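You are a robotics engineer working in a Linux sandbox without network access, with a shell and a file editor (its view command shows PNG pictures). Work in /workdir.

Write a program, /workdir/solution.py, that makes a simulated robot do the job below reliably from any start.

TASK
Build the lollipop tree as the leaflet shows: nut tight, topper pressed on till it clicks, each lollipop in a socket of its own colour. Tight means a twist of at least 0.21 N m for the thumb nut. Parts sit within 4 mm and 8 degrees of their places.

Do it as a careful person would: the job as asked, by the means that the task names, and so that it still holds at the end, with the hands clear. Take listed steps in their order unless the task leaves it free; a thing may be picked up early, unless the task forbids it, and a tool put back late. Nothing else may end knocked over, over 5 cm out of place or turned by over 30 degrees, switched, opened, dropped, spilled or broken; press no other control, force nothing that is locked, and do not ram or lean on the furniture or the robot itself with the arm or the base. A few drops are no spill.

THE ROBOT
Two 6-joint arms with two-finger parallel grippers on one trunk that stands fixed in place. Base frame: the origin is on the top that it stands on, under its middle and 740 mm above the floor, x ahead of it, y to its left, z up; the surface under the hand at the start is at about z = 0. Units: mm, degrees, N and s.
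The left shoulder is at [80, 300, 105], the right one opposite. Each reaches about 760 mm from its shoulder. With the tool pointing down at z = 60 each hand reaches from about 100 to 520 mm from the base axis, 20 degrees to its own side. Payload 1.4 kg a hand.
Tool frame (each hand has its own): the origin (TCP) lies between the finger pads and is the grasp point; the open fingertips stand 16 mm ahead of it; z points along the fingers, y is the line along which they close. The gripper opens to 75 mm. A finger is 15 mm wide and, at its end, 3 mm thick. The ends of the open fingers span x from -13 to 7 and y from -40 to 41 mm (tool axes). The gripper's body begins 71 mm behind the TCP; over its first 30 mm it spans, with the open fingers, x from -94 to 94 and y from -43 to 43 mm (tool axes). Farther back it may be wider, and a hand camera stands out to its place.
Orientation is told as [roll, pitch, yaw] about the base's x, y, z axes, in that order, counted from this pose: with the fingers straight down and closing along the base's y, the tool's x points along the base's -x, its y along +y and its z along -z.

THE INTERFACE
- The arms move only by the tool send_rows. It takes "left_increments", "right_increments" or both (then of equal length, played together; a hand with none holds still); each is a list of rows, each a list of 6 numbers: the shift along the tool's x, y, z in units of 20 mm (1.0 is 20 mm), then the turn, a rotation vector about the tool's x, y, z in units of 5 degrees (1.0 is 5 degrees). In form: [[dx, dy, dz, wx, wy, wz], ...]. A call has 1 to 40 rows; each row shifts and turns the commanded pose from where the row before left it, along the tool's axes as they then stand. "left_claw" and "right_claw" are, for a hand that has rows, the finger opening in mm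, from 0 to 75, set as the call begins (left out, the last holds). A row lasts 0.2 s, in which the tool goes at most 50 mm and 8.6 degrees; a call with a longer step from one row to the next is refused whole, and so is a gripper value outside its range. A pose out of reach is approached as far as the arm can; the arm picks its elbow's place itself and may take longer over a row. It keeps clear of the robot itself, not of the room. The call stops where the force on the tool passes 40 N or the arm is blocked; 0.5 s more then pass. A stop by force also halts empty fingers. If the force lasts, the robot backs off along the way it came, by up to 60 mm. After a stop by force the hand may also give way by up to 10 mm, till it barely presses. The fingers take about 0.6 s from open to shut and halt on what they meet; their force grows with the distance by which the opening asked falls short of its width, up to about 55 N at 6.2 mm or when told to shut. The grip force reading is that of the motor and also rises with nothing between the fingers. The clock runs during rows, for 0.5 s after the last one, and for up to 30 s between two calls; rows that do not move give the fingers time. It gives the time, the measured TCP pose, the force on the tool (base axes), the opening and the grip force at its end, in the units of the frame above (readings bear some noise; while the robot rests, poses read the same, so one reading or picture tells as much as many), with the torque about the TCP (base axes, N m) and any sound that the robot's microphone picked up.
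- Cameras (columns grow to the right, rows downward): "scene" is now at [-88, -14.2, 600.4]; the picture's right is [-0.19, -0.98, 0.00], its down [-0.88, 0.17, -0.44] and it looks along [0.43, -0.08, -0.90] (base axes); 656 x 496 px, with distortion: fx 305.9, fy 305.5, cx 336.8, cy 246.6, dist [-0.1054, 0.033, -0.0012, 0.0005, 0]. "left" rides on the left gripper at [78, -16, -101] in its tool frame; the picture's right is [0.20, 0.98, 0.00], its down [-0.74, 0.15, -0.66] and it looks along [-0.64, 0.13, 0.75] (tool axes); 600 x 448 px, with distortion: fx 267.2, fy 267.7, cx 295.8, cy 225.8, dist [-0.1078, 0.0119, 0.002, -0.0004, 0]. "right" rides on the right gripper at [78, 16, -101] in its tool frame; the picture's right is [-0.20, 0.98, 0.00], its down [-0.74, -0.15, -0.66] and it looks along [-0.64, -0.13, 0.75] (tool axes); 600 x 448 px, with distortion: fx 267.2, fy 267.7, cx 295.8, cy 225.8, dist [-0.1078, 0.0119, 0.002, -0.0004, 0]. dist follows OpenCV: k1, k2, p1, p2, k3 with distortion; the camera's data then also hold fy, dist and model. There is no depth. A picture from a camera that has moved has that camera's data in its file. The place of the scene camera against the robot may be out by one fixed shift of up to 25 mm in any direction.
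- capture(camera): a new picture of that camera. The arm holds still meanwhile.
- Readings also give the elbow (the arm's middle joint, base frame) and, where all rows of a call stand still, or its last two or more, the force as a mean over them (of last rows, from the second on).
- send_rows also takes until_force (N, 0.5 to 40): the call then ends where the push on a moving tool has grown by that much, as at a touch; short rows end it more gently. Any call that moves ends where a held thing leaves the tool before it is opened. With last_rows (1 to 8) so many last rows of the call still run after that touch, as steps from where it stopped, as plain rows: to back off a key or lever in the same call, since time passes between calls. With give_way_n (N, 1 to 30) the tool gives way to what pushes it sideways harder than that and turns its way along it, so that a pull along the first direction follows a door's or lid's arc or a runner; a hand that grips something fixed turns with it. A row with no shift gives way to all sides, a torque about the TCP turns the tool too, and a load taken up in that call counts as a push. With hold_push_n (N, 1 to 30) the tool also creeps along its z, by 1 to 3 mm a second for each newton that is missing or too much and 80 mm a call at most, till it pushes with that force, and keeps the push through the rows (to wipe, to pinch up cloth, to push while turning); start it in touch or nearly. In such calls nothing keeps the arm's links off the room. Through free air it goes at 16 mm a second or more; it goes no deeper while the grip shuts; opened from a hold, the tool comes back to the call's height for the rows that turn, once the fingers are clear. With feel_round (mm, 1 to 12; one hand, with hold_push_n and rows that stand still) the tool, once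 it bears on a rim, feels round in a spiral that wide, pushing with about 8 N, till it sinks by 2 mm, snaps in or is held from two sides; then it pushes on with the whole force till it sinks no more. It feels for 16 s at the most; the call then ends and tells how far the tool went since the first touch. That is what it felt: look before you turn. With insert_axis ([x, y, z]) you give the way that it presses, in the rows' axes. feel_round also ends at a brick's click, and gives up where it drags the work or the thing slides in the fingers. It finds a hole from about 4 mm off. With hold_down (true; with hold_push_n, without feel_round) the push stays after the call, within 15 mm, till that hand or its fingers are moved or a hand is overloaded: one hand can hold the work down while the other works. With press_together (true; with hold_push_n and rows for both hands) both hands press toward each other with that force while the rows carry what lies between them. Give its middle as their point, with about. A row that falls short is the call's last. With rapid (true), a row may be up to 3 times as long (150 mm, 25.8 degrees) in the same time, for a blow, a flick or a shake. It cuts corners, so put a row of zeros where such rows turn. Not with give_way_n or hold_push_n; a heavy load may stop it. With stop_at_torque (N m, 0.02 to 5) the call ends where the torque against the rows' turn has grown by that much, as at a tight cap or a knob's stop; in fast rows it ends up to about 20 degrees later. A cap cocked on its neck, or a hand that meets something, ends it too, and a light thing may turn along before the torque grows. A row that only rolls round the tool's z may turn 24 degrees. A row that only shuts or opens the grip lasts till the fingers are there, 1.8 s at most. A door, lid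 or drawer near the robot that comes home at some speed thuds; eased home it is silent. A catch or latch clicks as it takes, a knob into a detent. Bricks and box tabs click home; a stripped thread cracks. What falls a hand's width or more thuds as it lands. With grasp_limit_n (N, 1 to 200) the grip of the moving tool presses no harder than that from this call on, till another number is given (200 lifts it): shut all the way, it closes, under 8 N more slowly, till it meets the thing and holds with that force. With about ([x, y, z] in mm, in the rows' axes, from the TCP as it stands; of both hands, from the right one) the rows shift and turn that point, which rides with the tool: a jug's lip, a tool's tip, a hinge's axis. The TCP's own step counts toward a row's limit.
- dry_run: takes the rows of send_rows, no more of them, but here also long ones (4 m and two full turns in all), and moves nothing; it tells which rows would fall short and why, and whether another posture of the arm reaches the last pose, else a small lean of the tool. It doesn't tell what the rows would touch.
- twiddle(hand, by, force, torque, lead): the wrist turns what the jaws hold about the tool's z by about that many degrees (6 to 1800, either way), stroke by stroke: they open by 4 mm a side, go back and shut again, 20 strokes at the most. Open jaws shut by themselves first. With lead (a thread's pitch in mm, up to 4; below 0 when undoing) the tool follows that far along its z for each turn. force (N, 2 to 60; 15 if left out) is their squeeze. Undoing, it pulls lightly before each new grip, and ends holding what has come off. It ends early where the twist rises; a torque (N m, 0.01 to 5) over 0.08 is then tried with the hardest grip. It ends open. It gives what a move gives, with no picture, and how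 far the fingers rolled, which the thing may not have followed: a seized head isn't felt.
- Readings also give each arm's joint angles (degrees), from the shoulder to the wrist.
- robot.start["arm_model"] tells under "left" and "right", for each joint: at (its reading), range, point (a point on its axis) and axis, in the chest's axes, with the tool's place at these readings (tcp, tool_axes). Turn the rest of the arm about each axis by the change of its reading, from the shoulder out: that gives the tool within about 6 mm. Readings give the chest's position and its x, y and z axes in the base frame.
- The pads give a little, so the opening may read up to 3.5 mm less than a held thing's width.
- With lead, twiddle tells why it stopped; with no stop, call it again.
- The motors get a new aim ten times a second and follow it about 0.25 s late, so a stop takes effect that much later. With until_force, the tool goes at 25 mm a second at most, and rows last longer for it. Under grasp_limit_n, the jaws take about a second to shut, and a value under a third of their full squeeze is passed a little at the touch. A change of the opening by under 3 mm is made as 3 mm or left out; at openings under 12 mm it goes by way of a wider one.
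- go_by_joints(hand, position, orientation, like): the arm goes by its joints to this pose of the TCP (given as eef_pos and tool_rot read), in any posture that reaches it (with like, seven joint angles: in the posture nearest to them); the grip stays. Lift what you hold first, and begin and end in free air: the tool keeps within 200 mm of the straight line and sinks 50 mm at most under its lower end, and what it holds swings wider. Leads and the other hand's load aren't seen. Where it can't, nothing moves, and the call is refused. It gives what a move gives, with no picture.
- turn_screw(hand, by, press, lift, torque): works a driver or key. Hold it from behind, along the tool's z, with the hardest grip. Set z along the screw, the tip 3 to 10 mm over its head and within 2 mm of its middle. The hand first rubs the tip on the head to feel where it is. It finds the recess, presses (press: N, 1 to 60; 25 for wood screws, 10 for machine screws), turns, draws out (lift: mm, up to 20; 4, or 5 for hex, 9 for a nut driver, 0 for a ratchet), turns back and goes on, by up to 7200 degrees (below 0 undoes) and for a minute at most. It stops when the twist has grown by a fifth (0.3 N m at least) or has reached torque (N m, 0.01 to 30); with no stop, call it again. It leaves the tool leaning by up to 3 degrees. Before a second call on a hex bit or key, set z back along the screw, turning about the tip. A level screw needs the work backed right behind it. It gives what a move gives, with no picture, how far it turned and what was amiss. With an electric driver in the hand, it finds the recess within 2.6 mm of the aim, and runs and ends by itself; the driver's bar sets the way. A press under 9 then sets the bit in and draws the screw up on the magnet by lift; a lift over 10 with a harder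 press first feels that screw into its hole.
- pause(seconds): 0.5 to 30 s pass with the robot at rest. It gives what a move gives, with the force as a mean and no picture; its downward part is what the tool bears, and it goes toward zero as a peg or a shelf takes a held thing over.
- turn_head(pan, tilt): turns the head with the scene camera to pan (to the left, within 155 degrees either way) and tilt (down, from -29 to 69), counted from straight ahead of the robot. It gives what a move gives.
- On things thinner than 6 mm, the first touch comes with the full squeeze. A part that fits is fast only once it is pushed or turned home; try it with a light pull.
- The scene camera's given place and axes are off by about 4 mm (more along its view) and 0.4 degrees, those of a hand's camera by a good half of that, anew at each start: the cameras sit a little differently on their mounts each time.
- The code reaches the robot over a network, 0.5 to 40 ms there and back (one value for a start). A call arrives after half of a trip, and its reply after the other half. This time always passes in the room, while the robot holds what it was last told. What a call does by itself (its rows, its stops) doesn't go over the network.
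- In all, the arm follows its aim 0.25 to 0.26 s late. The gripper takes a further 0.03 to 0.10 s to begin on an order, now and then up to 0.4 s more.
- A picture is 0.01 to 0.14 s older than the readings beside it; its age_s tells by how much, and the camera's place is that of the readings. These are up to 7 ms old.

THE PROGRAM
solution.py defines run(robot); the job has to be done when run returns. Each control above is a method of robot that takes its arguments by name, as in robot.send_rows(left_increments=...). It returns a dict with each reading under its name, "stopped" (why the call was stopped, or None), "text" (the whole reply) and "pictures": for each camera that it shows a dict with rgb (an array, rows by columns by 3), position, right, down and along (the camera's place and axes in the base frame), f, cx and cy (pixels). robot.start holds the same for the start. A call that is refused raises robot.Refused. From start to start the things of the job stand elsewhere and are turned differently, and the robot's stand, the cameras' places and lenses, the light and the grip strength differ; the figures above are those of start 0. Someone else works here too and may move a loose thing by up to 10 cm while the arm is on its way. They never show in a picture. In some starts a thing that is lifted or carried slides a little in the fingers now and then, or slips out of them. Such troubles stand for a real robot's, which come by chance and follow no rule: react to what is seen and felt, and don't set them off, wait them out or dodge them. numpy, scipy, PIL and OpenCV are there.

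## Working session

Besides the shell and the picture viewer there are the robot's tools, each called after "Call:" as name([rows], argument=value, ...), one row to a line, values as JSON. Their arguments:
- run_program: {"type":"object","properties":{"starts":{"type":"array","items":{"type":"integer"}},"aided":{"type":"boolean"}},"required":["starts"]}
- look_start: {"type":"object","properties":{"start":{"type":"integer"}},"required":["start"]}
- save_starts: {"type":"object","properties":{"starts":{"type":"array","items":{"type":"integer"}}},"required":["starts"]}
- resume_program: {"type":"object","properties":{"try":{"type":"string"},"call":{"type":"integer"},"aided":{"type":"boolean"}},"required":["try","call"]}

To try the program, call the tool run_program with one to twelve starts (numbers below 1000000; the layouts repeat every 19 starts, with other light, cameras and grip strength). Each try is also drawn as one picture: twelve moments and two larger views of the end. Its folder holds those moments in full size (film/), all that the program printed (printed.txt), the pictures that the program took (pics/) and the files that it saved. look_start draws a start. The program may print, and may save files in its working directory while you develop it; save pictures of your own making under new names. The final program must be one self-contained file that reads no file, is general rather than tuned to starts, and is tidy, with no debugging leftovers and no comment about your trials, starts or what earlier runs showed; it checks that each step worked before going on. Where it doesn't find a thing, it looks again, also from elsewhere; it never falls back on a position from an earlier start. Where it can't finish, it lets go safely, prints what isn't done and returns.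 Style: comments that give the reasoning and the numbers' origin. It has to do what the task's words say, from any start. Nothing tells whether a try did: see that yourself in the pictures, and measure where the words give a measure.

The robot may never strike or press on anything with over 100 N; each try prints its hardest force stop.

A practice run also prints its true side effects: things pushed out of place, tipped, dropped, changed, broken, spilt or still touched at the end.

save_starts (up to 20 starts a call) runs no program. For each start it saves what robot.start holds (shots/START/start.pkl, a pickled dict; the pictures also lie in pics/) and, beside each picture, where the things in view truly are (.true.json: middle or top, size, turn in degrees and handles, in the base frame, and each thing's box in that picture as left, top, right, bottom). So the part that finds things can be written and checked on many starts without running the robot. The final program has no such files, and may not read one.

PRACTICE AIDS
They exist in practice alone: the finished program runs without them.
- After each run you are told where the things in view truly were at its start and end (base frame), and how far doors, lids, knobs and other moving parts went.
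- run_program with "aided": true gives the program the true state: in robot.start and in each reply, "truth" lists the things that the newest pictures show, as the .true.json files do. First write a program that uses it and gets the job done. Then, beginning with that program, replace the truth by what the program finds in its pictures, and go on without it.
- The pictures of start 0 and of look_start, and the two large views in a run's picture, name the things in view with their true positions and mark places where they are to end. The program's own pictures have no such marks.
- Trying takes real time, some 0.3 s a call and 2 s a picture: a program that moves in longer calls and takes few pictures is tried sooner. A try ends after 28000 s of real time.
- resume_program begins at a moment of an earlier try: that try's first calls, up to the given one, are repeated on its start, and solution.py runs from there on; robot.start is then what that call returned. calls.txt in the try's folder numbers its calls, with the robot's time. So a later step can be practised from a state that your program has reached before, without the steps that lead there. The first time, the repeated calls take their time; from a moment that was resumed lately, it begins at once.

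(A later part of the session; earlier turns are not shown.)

```bash
cd /workdir; cat src/00_head.py src/10_geometry.py src/20_shapes.py src/30_arm.py
```

```text
"""Builds the lollipop tree."""

from itertools import combinations, product

import cv2
import numpy as np
from scipy import ndimage
from scipy.sparse import csr_matrix
from scipy.spatial.transform import Rotation

cv2.setNumThreads(1)


# ----------------------------------------------------------------------------------------------
# Geometry
# ----------------------------------------------------------------------------------------------

X, Y, Z = np.eye(3)


def unit(v):
    v = np.asarray(v, float)
    return v / np.maximum(np.linalg.norm(v, axis=-1, keepdims=True), 1e-12)


def norm(v):
    return np.linalg.norm(v, axis=-1)


def angle(a, b):
    return np.degrees(np.arccos(np.clip(np.sum(unit(a) * unit(b), -1), -1, 1)))


def heading(degrees):
    """Level unit vectors at these angles from the base's x."""
    a = np.radians(degrees)
    return np.stack([np.cos(a), np.sin(a), np.zeros_like(a)], -1)


def bearing(v):
    return np.degrees(np.arctan2(v[..., 1], v[..., 0]))


def square_to(axis):
    """Two unit vectors that make a right-handed frame with this axis."""
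    u = unit(np.cross(Y if abs(axis[1]) < 0.9 else Z, axis))
    return u, np.cross(axis, u)


def turn(axis, degrees):
    """Poses (4 x 4) that turn about axis 0, 1 or 2; an array of angles gives an array of poses."""
    a = np.radians(np.asarray(degrees, float))
    i, j = (axis + 1) % 3, (axis + 2) % 3
    T = np.zeros(a.shape + (4, 4))
    T[..., axis, axis] = T[..., 3, 3] = 1
    T[..., i, i] = T[..., j, j] = np.cos(a)
    T[..., j, i] = np.sin(a)
    T[..., i, j] = -T[..., j, i]
    return T


def shift(p):
    p = np.asarray(p, float)
    T = np.broadcast_to(np.eye(4), p.shape[:-1] + (4, 4)).copy()
    T[..., :3, 3] = p
    return T


def frame(origin, z, x_like):
    """Poses with this origin and z, whose x lies as near to x_like as it can."""
    z = unit(z)
    y = unit(np.cross(z, x_like))
    origin, y, z = np.broadcast_arrays(np.asarray(origin, float), y, z)
    T = shift(origin)
    T[..., :3, :3] = np.stack([np.cross(y, z), y, z], -1)
    return T


def inverse(T):
    out = T.copy()
    out[..., :3, :3] = np.swapaxes(T[..., :3, :3], -1, -2)
    out[..., :3, 3] = -np.einsum("...ji,...j->...i", T[..., :3, :3], T[..., :3, 3])
    return out


def carry(T, points):
    """Points (n x 3) given in the frames T, in the frame that T is given in."""
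    return np.asarray(points, float) @ np.swapaxes(T[..., :3, :3], -1, -2) + T[..., None, :3, 3]


def pose_of(step):
    """A shift (mm) and a rotation vector (degrees) as a pose."""
    T = shift(step[:3])
    T[:3, :3] = Rotation.from_rotvec(step[3:], degrees=True).as_matrix()
    return T


def mounted_about(T, step):
    """A pose shifted along the base's axes and turned about them, through its own origin."""
    return shift(T[:3, 3]) @ pose_of(step) @ shift(-T[:3, 3]) @ T


def step_of(T):
    return np.r_[T[:3, 3], Rotation.from_matrix(T[:3, :3]).as_rotvec(degrees=True)]


def between(A, B, mm=10.0, degrees=4.0):
    """Poses on the straight way from A (left out) to B, no farther apart than told."""
    step = step_of(inverse(A) @ B)
    n = max(1, int(np.ceil(max(norm(step[:3]) / mm, norm(step[3:]) / degrees))))
    return np.array([A @ pose_of(step * (i + 1) / n) for i in range(n)])


def least_squares(residuals, x, steps=8):
    """Gauss-Newton with numerical slopes; gives the solution and its covariance."""
    x = np.array(x, float)
    for _ in range(steps):
        r = residuals(x)
        J = np.stack([(residuals(x + d) - r) / 1e-3 for d in np.eye(len(x)) * 1e-3], 1)
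        covariance = np.linalg.inv(J.T @ J + 1e-9 * np.eye(len(x)))
        change = covariance @ (J.T @ r)
        x -= change
        if np.abs(change).max() < 3e-3:
            break
    return x, covariance


# ----------------------------------------------------------------------------------------------
# Kinematics
# ----------------------------------------------------------------------------------------------

# The six joints in right-handed angles: base yaw, shoulder, elbow, wrist pitch, wrist swing, roll.
# Axes, offsets and ranges are those of robot.start["arm_model"]; side is +1 left, -1 right.
JOINT_AXES = (2, 1, 1, 1, 0, 2)
LINKS = ((20, 0, 105), (0, 0, 264), (-60, 0, 245), (0, 0, 74.1), (0, 0, 0), (44, 0, 166.3))
JOINT_LOW = np.array([-148.0, -88, 2, -88, -88, -118])
JOINT_HIGH = np.array([148.0, 118, 175, 88, 88, 118])
TOOL_DOWN = np.diag([-1.0, 1, -1, 1])

# Weight (N) at the middle of each link from the upper arm on, as usual for an arm of this size.
# Under it the gears bend (degrees per N m) and take up their play (degrees) unseen by the motors;
# both were fitted to hand camera pictures over the whole workspace.
LINK_WEIGHTS = (0, 14, 10, 4.4, 3.9, 6.9)
GEAR_BEND = np.array([0, 0.04, 0.08, 0.18, 0.2, 0])
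GEAR_PLAY = np.array([0, 0, 0, 0.13, 0.13, 0.08])
YAW_PLAY = 0.1


def arm_foot(side):
    return np.array([60.0, 300 * side, 0])


def chain(q, side):
    """The frames of the six joints and of the tool, for any array of joint angles."""
    q = np.asarray(q, float)
    T, frames = shift(arm_foot(side)), []
    for k, (axis, link) in enumerate(zip(JOINT_AXES, LINKS)):
        T = T @ turn(axis, q[..., k])
        frames.append(T)
        T = T @ shift(link)
    return frames + [T]


def forward(q, side):
    return chain(q, side)[-1]


def backward(T, side):
    """Joint angles (elbow up) for any array of tool poses; NaN where the arm is too short."""
    wrist = (T @ shift(-np.array(LINKS[5])))[..., :3, 3] - arm_foot(side)
    yaw = bearing(wrist)
    M = turn(2, -yaw) @ T
    lean = np.degrees(np.arctan2(M[..., 0, 2], M[..., 2, 2])) % 360
    swing = -np.degrees(np.arcsin(np.clip(M[..., 1, 2], -1, 1)))
    roll = bearing((turn(0, -swing) @ turn(1, -lean) @ M)[..., :3, 0])
    out = norm(wrist[..., :2]) - LINKS[0][0] - LINKS[3][2] * np.sin(np.radians(lean))
    up = wrist[..., 2] - LINKS[0][2] - LINKS[3][2] * np.cos(np.radians(lean))
    upper, fore = LINKS[1][2], norm(LINKS[2])
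    with np.errstate(invalid="ignore"):
        bend = np.arccos((out**2 + up**2 - upper**2 - fore**2) / (2 * upper * fore))
    shoulder = np.degrees(np.arctan2(out, up) - np.arctan2(fore * np.sin(bend), upper + fore * np.cos(bend)))
    elbow = np.degrees(bend + np.arctan2(-LINKS[2][0], LINKS[2][2]))
    return np.stack([yaw, shoulder, elbow, lean - shoulder - elbow, swing, roll], -1)


def sag(q, side):
    """How far the links hang off the motors' angles under their own weight."""
    frames = chain(q, side)
    places = [F[..., :3, 3] for F in frames]
    middles = [(a + b) / 2 for a, b in zip(places[:5], places[1:6])]
    middles.append((frames[5] @ shift([5, 0, 80]))[..., :3, 3])
    torque = np.stack([
        sum(np.sum(np.cross(middles[k] - places[j], -Z) * frames[j][..., :3, axis], -1) * LINK_WEIGHTS[k]
            for k in range(j, 6)) for j, axis in enumerate(JOINT_AXES)], -1) / 1000
    return GEAR_BEND * torque + GEAR_PLAY * np.tanh(torque / 0.03)


def read_pose(reply, name):
    """The tool's pose as the motors tell it."""
    roll, pitch, yaw = reply[name + "_tool_rot"]
    return shift(reply[name + "_eef_pos"]) @ turn(2, yaw) @ turn(1, pitch) @ turn(0, roll) @ TOOL_DOWN


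# ----------------------------------------------------------------------------------------------
# Shapes, for keeping clear of things and for knowing them in pictures
# ----------------------------------------------------------------------------------------------

class Solid:
    """A box with rounded upright edges (radius) and a rounded skin (skin), given by its middle.

    That one form covers blocks, rods and balls, and with a radius that grows by flare toward its
    top, cones. corners are points whose hull is the shape.
    """

    def __init__(self, pose, half, radius, skin, colour, corners=None, flare=0.0):
        self.pose, self.half, self.radius, self.skin = pose, np.array(half, float), radius, skin
        self.colour, self.corners, self.flare = colour, corners, flare
        self.extent = self.half + skin + (radius + abs(flare)) * (X + Y)

    def distance(self, points):
        """From points in the thing's frame; below zero inside."""
        local = (points - self.pose[:3, 3]) @ self.pose[:3, :3]
        x, y, z = np.moveaxis(np.abs(local) - self.half, -1, 0)
        out = np.hypot(np.maximum(x, 0), np.maximum(y, 0)) + np.minimum(np.maximum(x, y), 0) - self.radius
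        if self.flare:
            out = out - self.flare * np.clip(local[..., 2] / self.half[2], -1, 1)
        return np.hypot(np.maximum(out, 0), np.maximum(z, 0)) + np.minimum(np.maximum(out, z), 0) - self.skin


def ring(radius, z, n=48):
    return heading(np.arange(n) * 360 / n) * radius + Z * z


def ball(middle, radius, colour=None):
    return Solid(shift(middle), (0, 0, 0), 0, radius, colour)


def rod(a, b, radius, colour=None, radius_b=None):
    """A cylinder from a to b, or with radius_b a cone."""
    a, b = np.array(a, float), np.array(b, float)
    radius_b, half = radius_b or radius, norm(b - a) / 2
    pose = frame((a + b) / 2, b - a, square_to(unit(b - a))[0])
    corners = carry(pose, np.r_[ring(radius, -half), ring(radius_b, half)])
    return Solid(pose, (0, 0, half), (radius + radius_b) / 2, 0, colour, corners, (radius_b - radius) / 2)


def block(pose, size, colour=None):
    half = np.array(size) / 2
    return Solid(pose, half, 0, 0, colour, carry(pose, half * list(product((-1, 1), repeat=3))))


class Thing:
    """Solids that move together. kind says what it is; pose is None while its place isn't known."""

    def __init__(self, kind, solids, pose=None, colour=None, name=None):
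        self.kind, self.solids, self.pose, self.colour, self.name = kind, solids, pose, colour, name or kind

    @property
    def place(self):
        return self.pose[:3, 3]

    @property
    def axis(self):
        return self.pose[:3, 2]

    def at(self, pose):
        return Thing(self.kind, self.solids, pose, self.colour, self.name)

    def distance(self, points):
        local = (points - self.place) @ self.pose[:3, :3]
        return np.min([solid.distance(local) for solid in self.solids], 0)

    def bounds(self):
        poses = self.pose @ np.array([solid.pose for solid in self.solids])
        reach = np.einsum("nij,nj->ni", np.abs(poses[:, :3, :3]), [solid.extent for solid in self.solids])
        return (poses[:, :3, 3] - reach).min(0), (poses[:, :3, 3] + reach).max(0)


class Obstacles:
    """Things to keep clear of."""

    FAR = 25.0  # gaps wider than this aren't told apart

    def __init__(self, things):
        self.things = [(thing, *thing.bounds()) for thing in things]

    def gap(self, middles, radii):
        """The least gap to any thing, for each of n sets of balls (n x m x 3)."""
        least = np.full(len(middles), self.FAR)
        if not len(middles):
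            return least
        reach = np.broadcast_to(radii, middles.shape[:2])
        low = (middles - reach[..., None]).min(0) - self.FAR
        high = (middles + reach[..., None]).max(0) + self.FAR
        for thing, a, b in self.things:
            columns = np.flatnonzero(((low < b) & (high > a)).all(1))
            if len(columns):
                p, r = middles[:, columns], reach[:, columns]
                near = np.nonzero(np.maximum(a - p, p - b).max(-1) < r + self.FAR)
                np.minimum.at(least, near[0], thing.distance(p[near]) - r[near])
        return least

    def hide(self, eyes, point):
        """For each eye, whether something stands between it and the point."""
        way = np.r_[np.arange(0.01, 0.4, 0.015), np.arange(0.4, 0.95, 0.04)]
        return self.gap(point + (eyes - point)[:, None] * way[:, None], 0.0) < 2


# The hand in its tool frame, traced from pictures of it. A finger is a wedge: at each z it reaches
# from the x given here to x = 6.5, with this thickness.
FINGER = ((15.5, -5, 2.5), (8, -9.5, 4.5), (0, -15, 6), (-9, -21, 8), (-20, -31, 11), (-33, -42, 16),
          (-48, -66, 21), (-62, -94, 24))


def hand_balls(opening, side):
    """Balls (x, y, z, radius) that cover the hand."""
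    balls = []
    for z, x, thick in FINGER:
        r = thick / 2
        row = np.linspace(x + r, 6.5 - r, 2 + int((6.5 - x) / max(7, 1.4 * thick)))
        balls += [(x, s * (opening / 2 + r), min(z, 15.5 - r), r) for x in row for s in (-1, 1)]
    balls += [(x, y, -82, 14) for x in (-82, -57, -32, -6) for y in (-28, 0, 28)]  # body
    balls += [(-44, 0, z, 31) for z in (-112, -140, -170)]  # motors
    balls += [(76, -16 * side, -100, 17)] + [(x, -0.15 * x * side, -110, 10) for x in (0, 25, 50)]  # camera
    return np.array(balls, float)


# Balls on the links, by the joint frame that they ride in: upper arm, elbow and forearm, wrist.
LINK_BALLS = ((1, [(0, 0, 150, 48), (0, 0, 205, 50), (0, 0, 264, 56)]),
              (2, [(-60, 0, z, 42) for z in (25, 80, 135, 190, 245)]),
              (3, [(0, 0, 30, 42), (0, 0, 74, 42)]))


def arm_balls(q, side, hand):
    """Middles (n x m x 3) and radii of the balls on the links and of these balls on the tool."""
    frames = chain(q, side)
    groups = [(frames[k], np.array(balls, float)) for k, balls in LINK_BALLS] + [(frames[6], hand)]
    return (np.concatenate([carry(F, balls[:, :3]) for F, balls in groups], -2),
            np.concatenate([balls[:, 3] for _, balls in groups]))


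def trunk(feet, pad):
    """The mast with the head, and each arm's plate and first joint.

    The controller keeps the hands about 12 mm off their hulls; pad allows for that.
    """
    mast = [rod(0 * Z, 50 * Z, 53 + pad / 2), rod(50 * Z, 90 * Z, 38 + pad / 2), rod(50 * Z, 560 * Z, 22 + pad),
            ball((-40, 0, 590), 100)]
    pedestal = [block(np.eye(4), np.array([74, length, 2 * height]) + 2 * pad) for length, height in ((202, 10), (140, 35))]
    pedestal.append(rod(0 * Z, 140 * Z, 58 + pad))
    return [Thing("trunk", mast, np.eye(4))] + [Thing("trunk", pedestal, shift(foot)) for foot in feet]


# ----------------------------------------------------------------------------------------------
# Moving an arm
# ----------------------------------------------------------------------------------------------

class Trouble(Exception):
    """A step can't go on as it is."""


# About how far the hand goes (mm) for one degree of each joint.
LEVERS = np.array([8.0, 8, 7, 4.5, 3.5, 2.2])
# N m for each radian by which a joint is kept from its aim, as its readings show when it presses.
STIFFNESS = np.array([80.0, 80, 80, 10, 10, 10])


def spare(q):
    """Degrees left before the nearest joint limit; -99 where there is no such posture.

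    The swing stays 10 degrees further from its end, and the wrist 90 mm off the base's axis: near
    either, two joints do the same and the controller might pick another posture than the one meant.
    """
    left = np.minimum(q - JOINT_LOW, JOINT_HIGH - q) - [0, 0, 0, 0, 10, 0]
    out = chain(q * [0, 1, 1, 1, 1, 1], 1)[4][..., 0, 3] - arm_foot(1)[0]
    return np.where(out > 90, left.min(-1), -99.0)


class Arm:
    """One arm. Poses are true ones; joint angles q are those that the motors read."""

    def __init__(self, robot, name):
        self.robot, self.name, self.side = robot, name, 1 if name == "left" else -1
        self.correct(np.zeros(17))
        self.doubt = 0.07  # error per mm of reach: 4 degrees, until the errors are known
        self.yaw_way = 0.0
        self.load = None  # the thing held, posed in the tool frame
        self.way_back = None  # while the hand is in a tight place: the pose and opening with which it came in
        self.q = backward(read_pose(robot.start, name), self.side)
        self.note(robot.start)
        self.aim = self.read

    def correct(self, errors):
        """Takes the truth less what is given: for the joints, the camera's pose, the foot's place and lean."""
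        self.zeros, self.mount = errors[:6], errors[6:12]
        self.stand = shift(arm_foot(self.side)) @ pose_of(np.r_[errors[12:], 0]) @ shift(-arm_foot(self.side))
        self.foot = arm_foot(self.side) + errors[12:15] * [1, 1, 0]

    def note(self, reply):
        self.reply, self.read = reply, read_pose(reply, self.name)
        q = backward(self.read, self.side)
        if abs(q[0] - self.q[0]) > 0.2:
            self.yaw_way = np.sign(q[0] - self.q[0])
        self.q, self.opening = q, reply[self.name + "_opening"]
        self.force, self.torque = (np.array(reply[self.name + key]) for key in ("_wrist_force", "_wrist_torque"))

    def hang(self, q):
        """What sag and the base joint's play add to the read angles."""
        return sag(q, self.side) - [YAW_PLAY * self.yaw_way, 0, 0, 0, 0, 0]

    def tool(self, q):
        return self.stand @ forward(q + self.zeros + self.hang(q), self.side)

    @property
    def pose(self):
        return self.tool(self.q)

    @property
    def held(self):
        """The held thing, posed in the base frame."""
        return self.load.at(self.pose @ self.load.pose)

    def joints(self, poses):
        q = backward(inverse(self.stand) @ poses, self.side) - self.zeros
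        return q - self.hang(q)

    def balls(self, q, hand):
        middles, radii = arm_balls(q + self.zeros + self.hang(q), self.side, hand)
        return carry(self.stand, middles), radii + self.doubt * norm(middles - self.foot)

    def as_seen(self):
        middles, radii = self.balls(self.q, hand_balls(self.opening, self.side))
        return Thing("arm", list(map(ball, middles, radii)), np.eye(4), name=self.name)

    def as_thing(self, q=None):
        """The arm in a few balls, with room to spare."""
        middles, radii = self.balls(self.q if q is None else q, hand_balls(self.opening, self.side))
        kept = []
        for middle, radius in zip(middles, np.maximum(radii, 25)):
            if all(norm(middle - other) > 25 for other, _ in kept):
                kept.append((middle, radius + 8))
        return Thing("arm", [ball(*one) for one in kept], np.eye(4))

    def play(self, aims, claw=None):
        """Sends the commanded pose through these aims; tells why it was stopped, if it was."""
        for first in range(0, len(aims), 40):
            part = np.array(aims[first:first + 40])
            steps = inverse(np.concatenate([self.aim[None], part[:-1]])) @ part
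            call = {self.name + "_increments": [(step_of(s) / [20, 20, 20, 5, 5, 5]).tolist() for s in steps]}
            if claw is not None:
                call[self.name + "_claw"] = float(np.clip(claw, 0, 75))
            try:
                self.note(self.robot.send_rows(**call))
            except self.robot.Refused as refusal:
                raise Trouble(f"a move was refused: {refusal}")
            self.aim = part[-1]
            if self.reply["stopped"] or "out of reach" in self.reply["text"]:
                self.aim = self.read  # the robot has set the commanded pose itself
            if self.load and self.opening < width_of(self.load) - 6:  # the pads give 3.5 mm at the most
                lost, self.load = self.load, None
                raise Trouble(f"the {lost.name} slipped out of the fingers")
            if self.reply["stopped"]:
                return self.reply["stopped"]
        return None

    def claw(self, opening):
        return self.play([self.aim] * 2, opening)

    def sweep(self, stations, speed=1.0):
        """Goes through these joint angles, easing in and out at each so that no corner is cut."""
        aims, a = [], backward(self.aim, self.side)
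        for b in stations:
            way = forward(a + (b - a) * np.linspace(0, 1, 101)[:, None], self.side)
            turned = np.degrees(norm(Rotation.from_matrix((inverse(way[:-1]) @ way[1:])[:, :3, :3]).as_rotvec()))
            # Full speed is 40 mm or 7.5 degrees a row, safely under the limits of 50 and 8.6.
            rows = np.r_[0, np.cumsum(np.maximum(norm(np.diff(way[:, :3, 3], axis=0)) / 40, turned / 7.5) + 1e-6)]
            n = int(np.ceil(rows[-1] / speed)) + 3
            pace = np.minimum(1, np.minimum(np.arange(n) + 1, n - np.arange(n)) / 4)
            share = np.interp(np.cumsum(pace) / pace.sum() * rows[-1], rows, np.linspace(0, 1, 101))
            aims += list(forward(a + (b - a) * share[:, None], self.side))
            a = b
        stopped = self.play(aims + aims[-1:])
        if norm((self.aim - self.read)[:3, 3]) > 10:  # in free air the tool rests within 5 mm of its aim
            self.aim = self.read
        return stopped

    def line(self, pose, mm=12.0, keep_lag=False):
        """Goes straight to a pose. With keep_lag the aim stays as far ahead of the tool as it is."""
        goal = forward(self.joints(pose), self.side)
        if keep_lag:
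            goal = goal @ inverse(self.read) @ self.aim
        aims = between(self.aim, goal, mm, mm / 3) if np.isfinite(goal).all() else goal[None]
        if not spare(backward(aims, self.side)).min() > -1.5:
            raise Trouble("a straight move leaves the arm's reach")
        stopped = self.play([*aims, goal])
        if "out of reach" in self.reply["text"] and norm(self.pose[:3, 3] - pose[:3, 3]) > 4:
            raise Trouble("the arm can't get there")
        return stopped

    def follow(self, poses):
        """Goes through poses that lie a row apart, as far as the joints' ranges allow."""
        q = self.joints(np.array([*poses, poses[-1]]))
        if not np.isfinite(q).all():
            raise Trouble("a move leaves the arm's reach")
        aims = forward(np.clip(q, JOINT_LOW, JOINT_HIGH), self.side)
        return self.play([*between(self.aim, aims[0], 6, 3), *aims[1:]])

    def settle(self, pose, point=(0, 0, 0), within=0.6, tries=4):
        """Takes up the joints' lag, till this point of the tool reads as where the pose puts it.

        That lag then stays in the commanded pose, so that moves from here start without it.
        """
        for _ in range(tries):
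            off = norm(carry(pose, [point]) - carry(self.pose, [point]))[0]
            if (off < within and norm(step_of(inverse(pose) @ self.pose)[3:]) < 1) or self.line(pose, 4, True):
                break
        self.aim = self.read

    def back_out(self):
        """Takes the hand straight back out of a tight place, opening it first if it holds nothing."""
        if self.way_back:
            (pose, opening), self.way_back = self.way_back, None
            if not self.load and self.opening < opening - 2:
                self.line(self.pose)  # it stops pressing, so that it doesn't jump as the fingers open
                self.claw(opening)
            self.line(pose, 8 if self.load else 12)

    def lead(self, q, force, points):
        """By how much each joint's aim has to lead to press with a force (N, base axes) at points.

        The wrist is far softer than the arm, so an aim straight beyond the work would push askew.
        """
        torques = [np.sum(np.cross(points - F[..., :3, 3], force) * F[..., :3, axis], -1)
                   for F, axis in zip(chain(q, self.side), JOINT_AXES)]
        return np.degrees(np.stack(torques, -1) / 1000 / STIFFNESS)

    def press(self, rest, force, point):
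        """Presses with a force at a point of the tool, over what it does with the aim rest."""
        q = backward(rest, self.side) + self.lead(self.q, force, carry(self.read, [point])[0])
        aim = forward(np.clip(q, JOINT_LOW, JOINT_HIGH), self.side)
        return self.play([*between(self.aim, aim, 8, 2), aim, aim])


class Space:
    """Where an arm, with this opening and this load, is clear of the table and of these things."""

    TABLE_BONUS = 3.0  # the table's height is known better than any thing's place

    def __init__(self, arm, things, opening=None, load=None):
        self.arm, self.obstacles = arm, Obstacles(things)
        self.hand = hand_balls(arm.opening if opening is None else opening, arm.side)
        if load is not None:
            self.hand = np.r_[self.hand, load_balls(load)]
        self.rng = np.random.default_rng(0)

    def gap(self, q):
        if not len(q):
            return np.zeros(0)
        middles, radii = self.arm.balls(q, self.hand)
        table = (middles[..., 2] - radii).min(1) + self.TABLE_BONUS
        own = (norm(middles[:, 10::4, None] - middles[:, None, :3]) - radii[..., 10::4, None] - radii[..., None, :3])
        return np.min([self.obstacles.gap(middles, radii), table, own.min((1, 2)) + 15], 0)

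    def way_gap(self, ways, wanted=True):
        """The least gap along each way (any array of lists of poses); -99 where the arm can't follow it.

        Near a joint's limit, less of the gap is counted: there the tool can't be steered freely.
        """
        q = self.arm.joints(ways)
        left = spare(q).min(-1)
        gap, good = np.full(left.shape, -99.0), (left > 1.5) & wanted
        for step in np.moveaxis(q, -2, 0):
            gap[good] = np.minimum(np.where(gap[good] > -99, gap[good], 3 * left[good]), self.gap(step[good]))
            good = good & (gap > -3)
        return gap

    def route(self, goal, margin=14.0):
        """Stations from the present posture to the goal: straight, or by two random trees."""
        ends = np.array([np.clip(self.arm.q, JOINT_LOW, JOINT_HIGH), goal])
        end_gaps, end_spare = self.gap(ends), min(2.0, spare(ends).min() - 0.1)

        def free(a, b):
            q = a + (b - a) * np.linspace(0, 1, 2 + int(norm((b - a) * LEVERS) / 12))[:, None]
            # The ends may lie close to things; the margin grows from what they have.
            wanted = (end_gaps - 1 + 0.08 * norm((q[:, None] - ends) * LEVERS)).min(1)
            return (spare(q) >= end_spare).all() and (self.gap(q) >= np.minimum(margin, wanted)).all()

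        if free(*ends):
            return [goal]
        trees = [[[ends[0]]], [[ends[1]]]]
        for attempt in range(900):
            own, other = trees[attempt % 2], trees[1 - attempt % 2]
            toward = own[self.rng.integers(len(own))][-1] + self.rng.normal(size=6) / LEVERS * self.rng.choice([40, 100, 220])
            toward[1] -= self.rng.uniform(0, 15)  # a raised shoulder is clear of most things
            branch = min(own, key=lambda path: norm((path[-1] - toward) * LEVERS))
            if not free(branch[-1], toward):
                continue
            own.append(branch + [toward])
            nearest = min(other, key=lambda path: norm((path[-1] - toward) * LEVERS))
            if free(toward, nearest[-1]):
                path = (own[-1] + nearest[::-1])[::1 if own is trees[0] else -1]
                stations, i = [], 0
                while i < len(path) - 1:
                    i = next(j for j in range(len(path) - 1, i, -1) if j == i + 1 or free(path[i], path[j]))
                    stations.append(path[i])
                return stations
        raise Trouble("no clear way for the arm")

    def go(self, goal):
        # A held thing is carried at 60 % of the full speed, which keeps it from creeping in the pads.
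        if self.arm.sweep(self.route(goal), 0.6 if self.arm.load else 1.0):
            raise Trouble("the arm met something on its way")


def load_balls(load):
    """Balls (in the tool frame) that cover a held thing."""
    balls = []
    for solid in load.solids:
        length, r = solid.half[2], solid.extent[0]
        if solid.skin:
            local = [(0, 0, 0, r)]
        elif r < 8:
            local = [(0, 0, z, r) for z in np.linspace(r - length, length - r, 2 + int(length / 4))]
        else:
            local = [(*p, 2) for z in np.linspace(2 - length, length - 2, 1 + int(length / 4))
                     for p in ring(r - 2, z, 6 + int(r / 2))] + [(0, 0, 2 - length, 2)]
        local = np.array(local, float)
        balls.append(np.c_[carry(load.pose @ solid.pose, local[:, :3]), local[:, 3]])
    return np.concatenate(balls)
```

```bash
cd /workdir; cat src/70_workplace.py src/75_planning.py
```

```text
# ----------------------------------------------------------------------------------------------
# The workplace
# ----------------------------------------------------------------------------------------------

TABLE_HALF = np.array([417, 620])
PARKED = np.array([0, -25, 75, 65, 0, 0.0])  # folded back, with the hand half a metre up


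def kit():
    """The loose parts that the leaflet lists."""
    colours = ("red", "yellow") * 4 + ("green", "purple", "orange") * 2
    return [tier("large tier"), tier("small tier"), sleeve("short sleeve"), sleeve("long sleeve"), nut(), topper(),
            *map(lollipop, colours)]


def slab(height):
    return Thing("slab", [block(np.eye(4), (4000, 4000, 2 * height))], np.eye(4))


class Workplace:
    """What is known of the table and of all that is on it."""

    def __init__(self, robot):
        self.arms = [Arm(robot, name) for name in ("left", "right")]
        self.head, self.rng = Head(robot), np.random.default_rng(0)
        self.room, self.things = [], []  # what can't move; what lies loose
        self.tree = []  # the base and the parts that are on it

    def known(self, without=()):
        return [thing for thing in self.room + self.things + self.tree if thing not in without]

    def space(self, arm, more=()):
        """An arm's room as things stand, with its load and the other arm."""
        others = [other.as_thing() for other in self.arms if other is not arm]
        return Space(arm, self.known() + list(more) + others, load=arm.load)

    def travel(self, arm, q):
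        """Takes an arm to a posture, over the height of any lying thing that may have been moved."""
        arm.way_back = None
        ends = arm.balls(np.array([arm.q, q]), Space(arm, [], load=arm.load).hand)
        lowest = (ends[0][..., 2] - ends[1]).min()
        self.space(arm, [slab(min(35, lowest - 2))] if lowest > 5 else []).go(q)

    def park(self, but=None):
        for arm in self.arms:
            if arm is not but and np.abs(arm.q - PARKED).max() > 5:
                self.travel(arm, PARKED)

    def on_table(self, points, margin=0):
        """Whether points lie on the table, and not under or behind the leaflet."""
        inside = (np.abs(carry(inverse(self.table), points)[..., :2]) < TABLE_HALF - margin).all(-1)
        for thing in self.things:
            if thing.kind == "leaflet":
                local = carry(inverse(thing.pose), points)
                inside &= (local[..., 0] < -8 - margin) | (np.abs(local[..., 1]) > thing.solids[0].half[1] + margin)
        return inside

    def find_furniture(self, views, margin):
        """The table with the walls at its far and left edges, the base and the leaflet."""
        self.things, self.tree = [], [find_large(base(), views, [], norm(GRID - 300 * X) < 400)]
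        if not self.tree[0]:
            raise Trouble("the base isn't in sight")
        # The base stands near the table's middle; that tells this table from its neighbour.
        _, self.table = best_place(from_above(views, ["wood"], 0)[0], TABLE_HALF, yaws=range(-4, 5), rim=40,
                                   allowed=norm(GRID - self.tree[0].place) < 50)
        walls = [block(shift((TABLE_HALF[0] + 500 - margin, 0, 0)), (1000, 4000, 4000)),
                 block(shift((0, TABLE_HALF[1] + 500 - margin, 0)), (4000, 1000, 4000)),
                 block(shift((0, -TABLE_HALF[1] - 650 + margin, 0)), (4000, 1000, 700))]  # the next table's things
        self.room = trunk([arm.foot for arm in self.arms], 12) + [Thing("wall", [wall], self.table) for wall in walls]
        found = find_large(leaflet(), views, self.room, self.on_table(GRID) & (GRID[..., 0] > self.tree[0].place[0] + 80))
        if not found:
            raise Trouble("the leaflet isn't in sight")
        self.things.append(found)

    def missing(self):
        """The parts of the kit whose place isn't known."""
        parts = kit()
        for thing in self.things + self.tree + [arm.load for arm in self.arms if arm.load]:
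            parts = [part for part in parts if part is not next((p for p in parts if p.name == thing.name), None)]
        return parts

    def find_parts(self, views, allowed=True):
        """Adds those of the missing things that these views show."""
        allowed = allowed & self.on_table(GRID)
        racks = [thing for thing in map(rack, (192, 144)) if all(thing.name != other.name for other in self.things)]
        for thing in [part for part in self.missing() if "tier" in part.kind] + racks:
            found = find_large(thing, views, self.known(), allowed)
            self.things += [found] if found else []
        small = [part for part in self.missing() if "tier" not in part.kind]
        for _, thing in find_small(small, views, self.known(), allowed) if small else []:
            if any(part.name == thing.name for part in self.missing()):
                self.things.append(thing)

    def overview(self, arm, most, more):
        """Hand camera views of an arm's side of the table, from postures that differ in every joint."""
        views, cells = [snap(arm)], GRID[::10, ::10] + 10 * Z
        cells = cells[self.on_table(cells) & (cells[..., 0] > 0)]
        q = self.rng.uniform([-110, -30, 40, 30, -45, -110], [110, 60, 130, 82, 45, 110], (12000, 6))
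        cameras = arm.tool(q) @ views[0].mount
        good = np.flatnonzero((spare(q) > 5) & (cameras[:, 2, 2] < -0.65) & (cameras[:, 2, 3] < 400))
        good = good[self.space(arm, more).gap(q[good]) > 15][:700]
        q, cameras = q[good], cameras[good]
        local = carry(inverse(cameras), cells)
        # A cell counts where it is in the picture, near enough and seen from more than 36 degrees up.
        shown = (sample(views[0].free, views[0].lens.pixels(local), False) * np.clip((650 - norm(local)) / 250, 0, 1)
                 * (norm(local) < 1.7 * cameras[:, 2, 3:]))
        own_side, count, chosen = 1 / (1 + np.exp(-arm.side * cells[:, 1] / 80)), np.zeros(len(cells)), []
        while len(chosen) < min(most, len(q)):
            gain = shown @ (own_side * (0.6**count + 0.02)) + 1e-6
            if chosen:
                gain *= np.minimum(1, norm((q[:, None] - q[chosen]) / [75, 45, 45, 38, 45, 105]).min(1))
            chosen.append(gain.argmax())
            count += shown[chosen[-1]]
        while chosen:
            k = chosen.pop(np.argmin(norm(q[chosen] - arm.q)))
            try:
                self.space(arm, more).go(q[k])
                views.append(snap(arm))
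            except Trouble:
                continue
        self.space(arm, more).go(PARKED)
        return views

    def viewpoints(self, arm, point, distances, elevations, more=()):
        """Postures from which an arm's camera looks at a point, with the camera's place at each."""
        n, view = 20000, arm.last_view
        up = np.radians(self.rng.uniform(*elevations, n))[:, None]
        ahead = heading(self.rng.uniform(0, 360, n)) * np.cos(up) - Z * np.sin(up)
        eyes = point - ahead * self.rng.uniform(*distances, (n, 1))
        cameras = frame(eyes, ahead + self.rng.normal(size=(n, 3)) * 0.3, self.rng.normal(size=(n, 3)))
        q = arm.joints(cameras @ inverse(view.mount))
        free = cv2.erode(unhidden(view.lens, view.mount, arm.opening, 3), np.ones((41, 41)), borderValue=0)
        good = (spare(q) > 4) & (sample(free, view.lens.pixels(carry(inverse(cameras), [point])[:, 0]), False) > 0)
        q, eyes = q[good][:500], eyes[good][:500]
        clear = self.space(arm, [slab(35), *more]).gap(q) > 14
        return q[clear], eyes[clear]

    def look_at(self, point, n, distances=(150, 220), elevations=(35, 85), arms=None):
        """Up to n close views of a point from each arm that can get them, from different sides."""
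        views = []
        for arm in arms or self.arms:
            self.park(but=arm)
            q, eyes = self.viewpoints(arm, point, distances, elevations)
            for _ in range(min(n, len(q))):
                apart = np.min([angle(eyes - point, view.eye - point) for view in views] + [np.full(len(q), 50)], 0)
                try:
                    self.travel(arm, q[(apart - norm((q - arm.q) * LEVERS) / 60).argmax()])
                    views.append(snap(arm))
                except Trouble:
                    continue
        return views

    def survey(self):
        """Looks over the table, calibrates the arms and cameras by what they see, and finds all things."""
        for arm in self.arms:  # straight up and back from where they wait, which is clear of everything
            arm.sweep([arm.q - [0, 25, 0, 0, 0, 0], np.r_[arm.q[0], PARKED[1:]]])
        views = [self.head.look(pan) for pan in (40, -40, 0)]
        # The head's camera may be out by 25 mm. Till the things are known, the arms keep above a
        # lollipop that stands in its rack, and wide of the post and the leaflet.
        self.find_furniture(views, 25)
        unknown = [slab(100), Thing("post", [rod(0 * Z, 160 * Z, 50)], self.tree[0].pose),
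                   Thing("leaflet", [block(turn(1, 22) @ shift((80, 0, 160)), (210, 490, 330))], self.things[0].pose)]
        for arm in self.arms:
            views += self.overview(arm, 12, unknown)
        self.calibration = Calibration(self.arms, self.head, views)
        self.calibration.by_spots()
        for reaches in ((8, 5, 3, 2), (3, 1.5)):
            self.find_furniture(views, 5)
            self.find_parts(views)
            miss = self.calibration.by_things([t for t in self.tree + self.things if t.kind not in ("leaflet", "rack")], reaches)
        if miss > 1:
            raise Trouble("the cameras' pictures don't agree with one another")

    def gone(self, thing, views):
        """Whether these views have a clear sight of a thing's place, and it isn't there."""
        views = [view for view in nearest_views(views, middle_of(thing), 4) if view.scale(thing.place) > 0.45]
        fit = refit(thing, views, self.known([thing]), (4, 2))
        return fit.count.sum() >= 25 and belief(thing, fit) < 0.2

    def update(self, views):
        """Takes things that have gone off the map, and enters those that the views show."""
        self.things = [thing for thing in self.things if thing.kind == "leaflet" or not self.gone(thing, views)]
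        self.find_parts(views, np.any([view.sees(GRID) for view in views], 0))

    def search(self, near=None):
        """Looks for the missing things: round a point, and if that doesn't do, over the whole table."""
        if near is not None:
            views = []
            for arm in sorted(self.arms, key=lambda arm: norm(arm.foot - near)):
                views += self.look_at(near, 3, (240, 330), (50, 85), [arm]) if len(views) < 3 else []
            if views:
                self.update(views)
        if self.missing():
            self.park()
            views = [self.head.look(pan) for pan in (40, -40, 0)]
            for arm in self.arms:
                views += self.overview(arm, 7, [slab(100)])
            self.update(views)


# ----------------------------------------------------------------------------------------------
# Choosing how to hold a thing
# ----------------------------------------------------------------------------------------------

TURNS = turn(2, np.arange(0, 360, 10.0))
FLIP = turn(0, 180)
LEAST_GAP = 1.5  # the hand's balls are that much too large in places
HOVER = 62  # from this height a thing is looked at, and to this it is lifted: it clears a rack's hole


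def hold(thing, slant):
    """A thing's pose in the tool frame, with its axis slanting by this angle from the fingers to the camera."""
    if thing.kind in STALKED:  # a lollipop's head lies 13 mm over the table, and the tips stay 3.5 mm over it
        return shift((-2.5, 0, 6 if thing.kind == "lollipop" else 3)) @ turn(1, slant)
    # The tips reach 13 mm down a sleeve, and to 2.5 mm over the table or the tier's disc.
    floor = max(HEIGHTS[thing.kind] - 13, 6 if "tier" in thing.kind else 2.5)
    tilt = np.radians(180 - slant)
    return shift((-1, 0, 10)) @ turn(1, slant) @ shift(-(floor + 5.5 * np.cos(tilt) + 4 * abs(np.sin(tilt))) * Z)


def holds(thing):
    """The holds in which a thing can be fitted, and what each costs (as mm of gap).

    A stick has to point to the camera's side, to be seen, and the nearer it lies to the fingers'
    line, the less of its tip's place is lost when the ball turns in the pads.
    """
    if thing.kind in STALKED:
        slants = np.array([48, 53, 58, 64, 71])
        return np.array([hold(thing, slant) for slant in slants]), np.abs(slants - 54) / 6
    tilts = np.array([-30, -20, -12, 12, 20, 26, 32])
    return np.array([hold(thing, 180 - tilt) for tilt in tilts]), np.abs(tilts) / 12


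def upright(thing):
    """The thing's pose with no turn about its own axis where that doesn't matter."""
    return frame(thing.place, thing.axis, [0.01, 0, -1]) if thing.kind in STALKED else thing.pose


def way_out(thing):
    """The direction in which a thing is lifted: along its stick if it stands in a rack."""
    return -thing.axis if thing.kind == "lollipop" and thing.axis[2] < -0.85 else Z


def approaches(grasps, out):
    """For any array of grasp poses, the poses by which the hand comes to each and leaves it."""
    return shift(np.array([0, 18, 40, HOVER])[:, None] * out) @ grasps[..., None, :, :]


def rest_of(thing):
    """What the fingers have to miss on the thing that they take: a stick, or the sockets."""
    return [Thing("rest", thing.solids[2:], thing.pose)] if thing.solids[2:] else []


def fitting_grasps(thing, poses):
    """For any array of a thing's poses, the tool's in each hold and at each turn about its axis."""
    return poses[..., None, None, :, :] @ TURNS @ inverse(holds(thing)[0])[:, None]


def other_grasps(thing):
    """More ways to take a lollipop or the topper, good only for laying it down elsewhere."""
    if thing.kind not in STALKED:
        return np.zeros((0, 4, 4))
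    reversed_holds = np.array([hold(thing, slant) for slant in (-50, -60, -70)])
    grasps = [upright(thing) @ TURNS @ inverse(reversed_holds)[:, None]]
    if way_out(thing) is Z:  # the ball is the same from all sides
        from_above = np.array([hold(thing, 180 - tilt) for tilt in (-30, -15, 0, 15, 25)])
        grasps.append(shift(thing.place) @ turn(2, bearing(thing.axis)) @ TURNS @ inverse(from_above)[:, None])
    return np.concatenate(grasps).reshape(-1, 4, 4)


def askew(thing, grasps):
    """What grasps cost whose pads don't bear squarely on the band round a lying ball."""
    if thing.kind not in STALKED or way_out(thing) is not Z:
        return 0
    return 20 * np.abs(grasps[..., 2, 1]) + 6 * np.abs(grasps[..., :3, 1] @ thing.axis)


class Goal:
    """Where a thing belongs: its pose on a part of the tree, and from what height over that it begins.

    A part on the post may be let go a little early, to slide the rest, where the post's top would
    meet the hand. mark is the solid on the same part by which a stalk's end is lined up.
    """

    def __init__(self, thing, parent, pose, start, slides=(0,), mark=None):
        self.thing, self.parent, self.pose, self.start, self.slides, self.mark = thing, parent, pose, start, slides, mark

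    @property
    def seat(self):
        return self.parent.pose @ self.pose

    @property
    def out(self):
        return self.seat[:3, 2] * (-1 if self.thing.kind in STALKED else 1)

    def at(self, height):
        return shift(np.asarray(height, float)[..., None] * self.out) @ self.seat

    def height_of(self, thing):
        return (thing.place - self.seat[:3, 3]) @ self.out

    def rate(self, space, held, turns=TURNS):
        """For each hold and each turn about the thing's axis, a score (-99 if it won't do) and the slide."""
        scores, slides = np.full((len(held), len(turns)), -99.0), np.zeros((len(held), len(turns)))
        for slide in self.slides:
            heights = np.linspace(slide, self.start, 2 + int((self.start - slide) / 22))
            gaps = space.way_gap(self.at(heights) @ (turns @ inverse(held)[:, None])[:, :, None], scores < 0)
            score = np.where(gaps > LEAST_GAP, np.minimum(gaps, 12) + (40 - slide) / 5, -99)
            slides[score > scores], scores = slide, np.maximum(score, scores)
        return scores, slides
```

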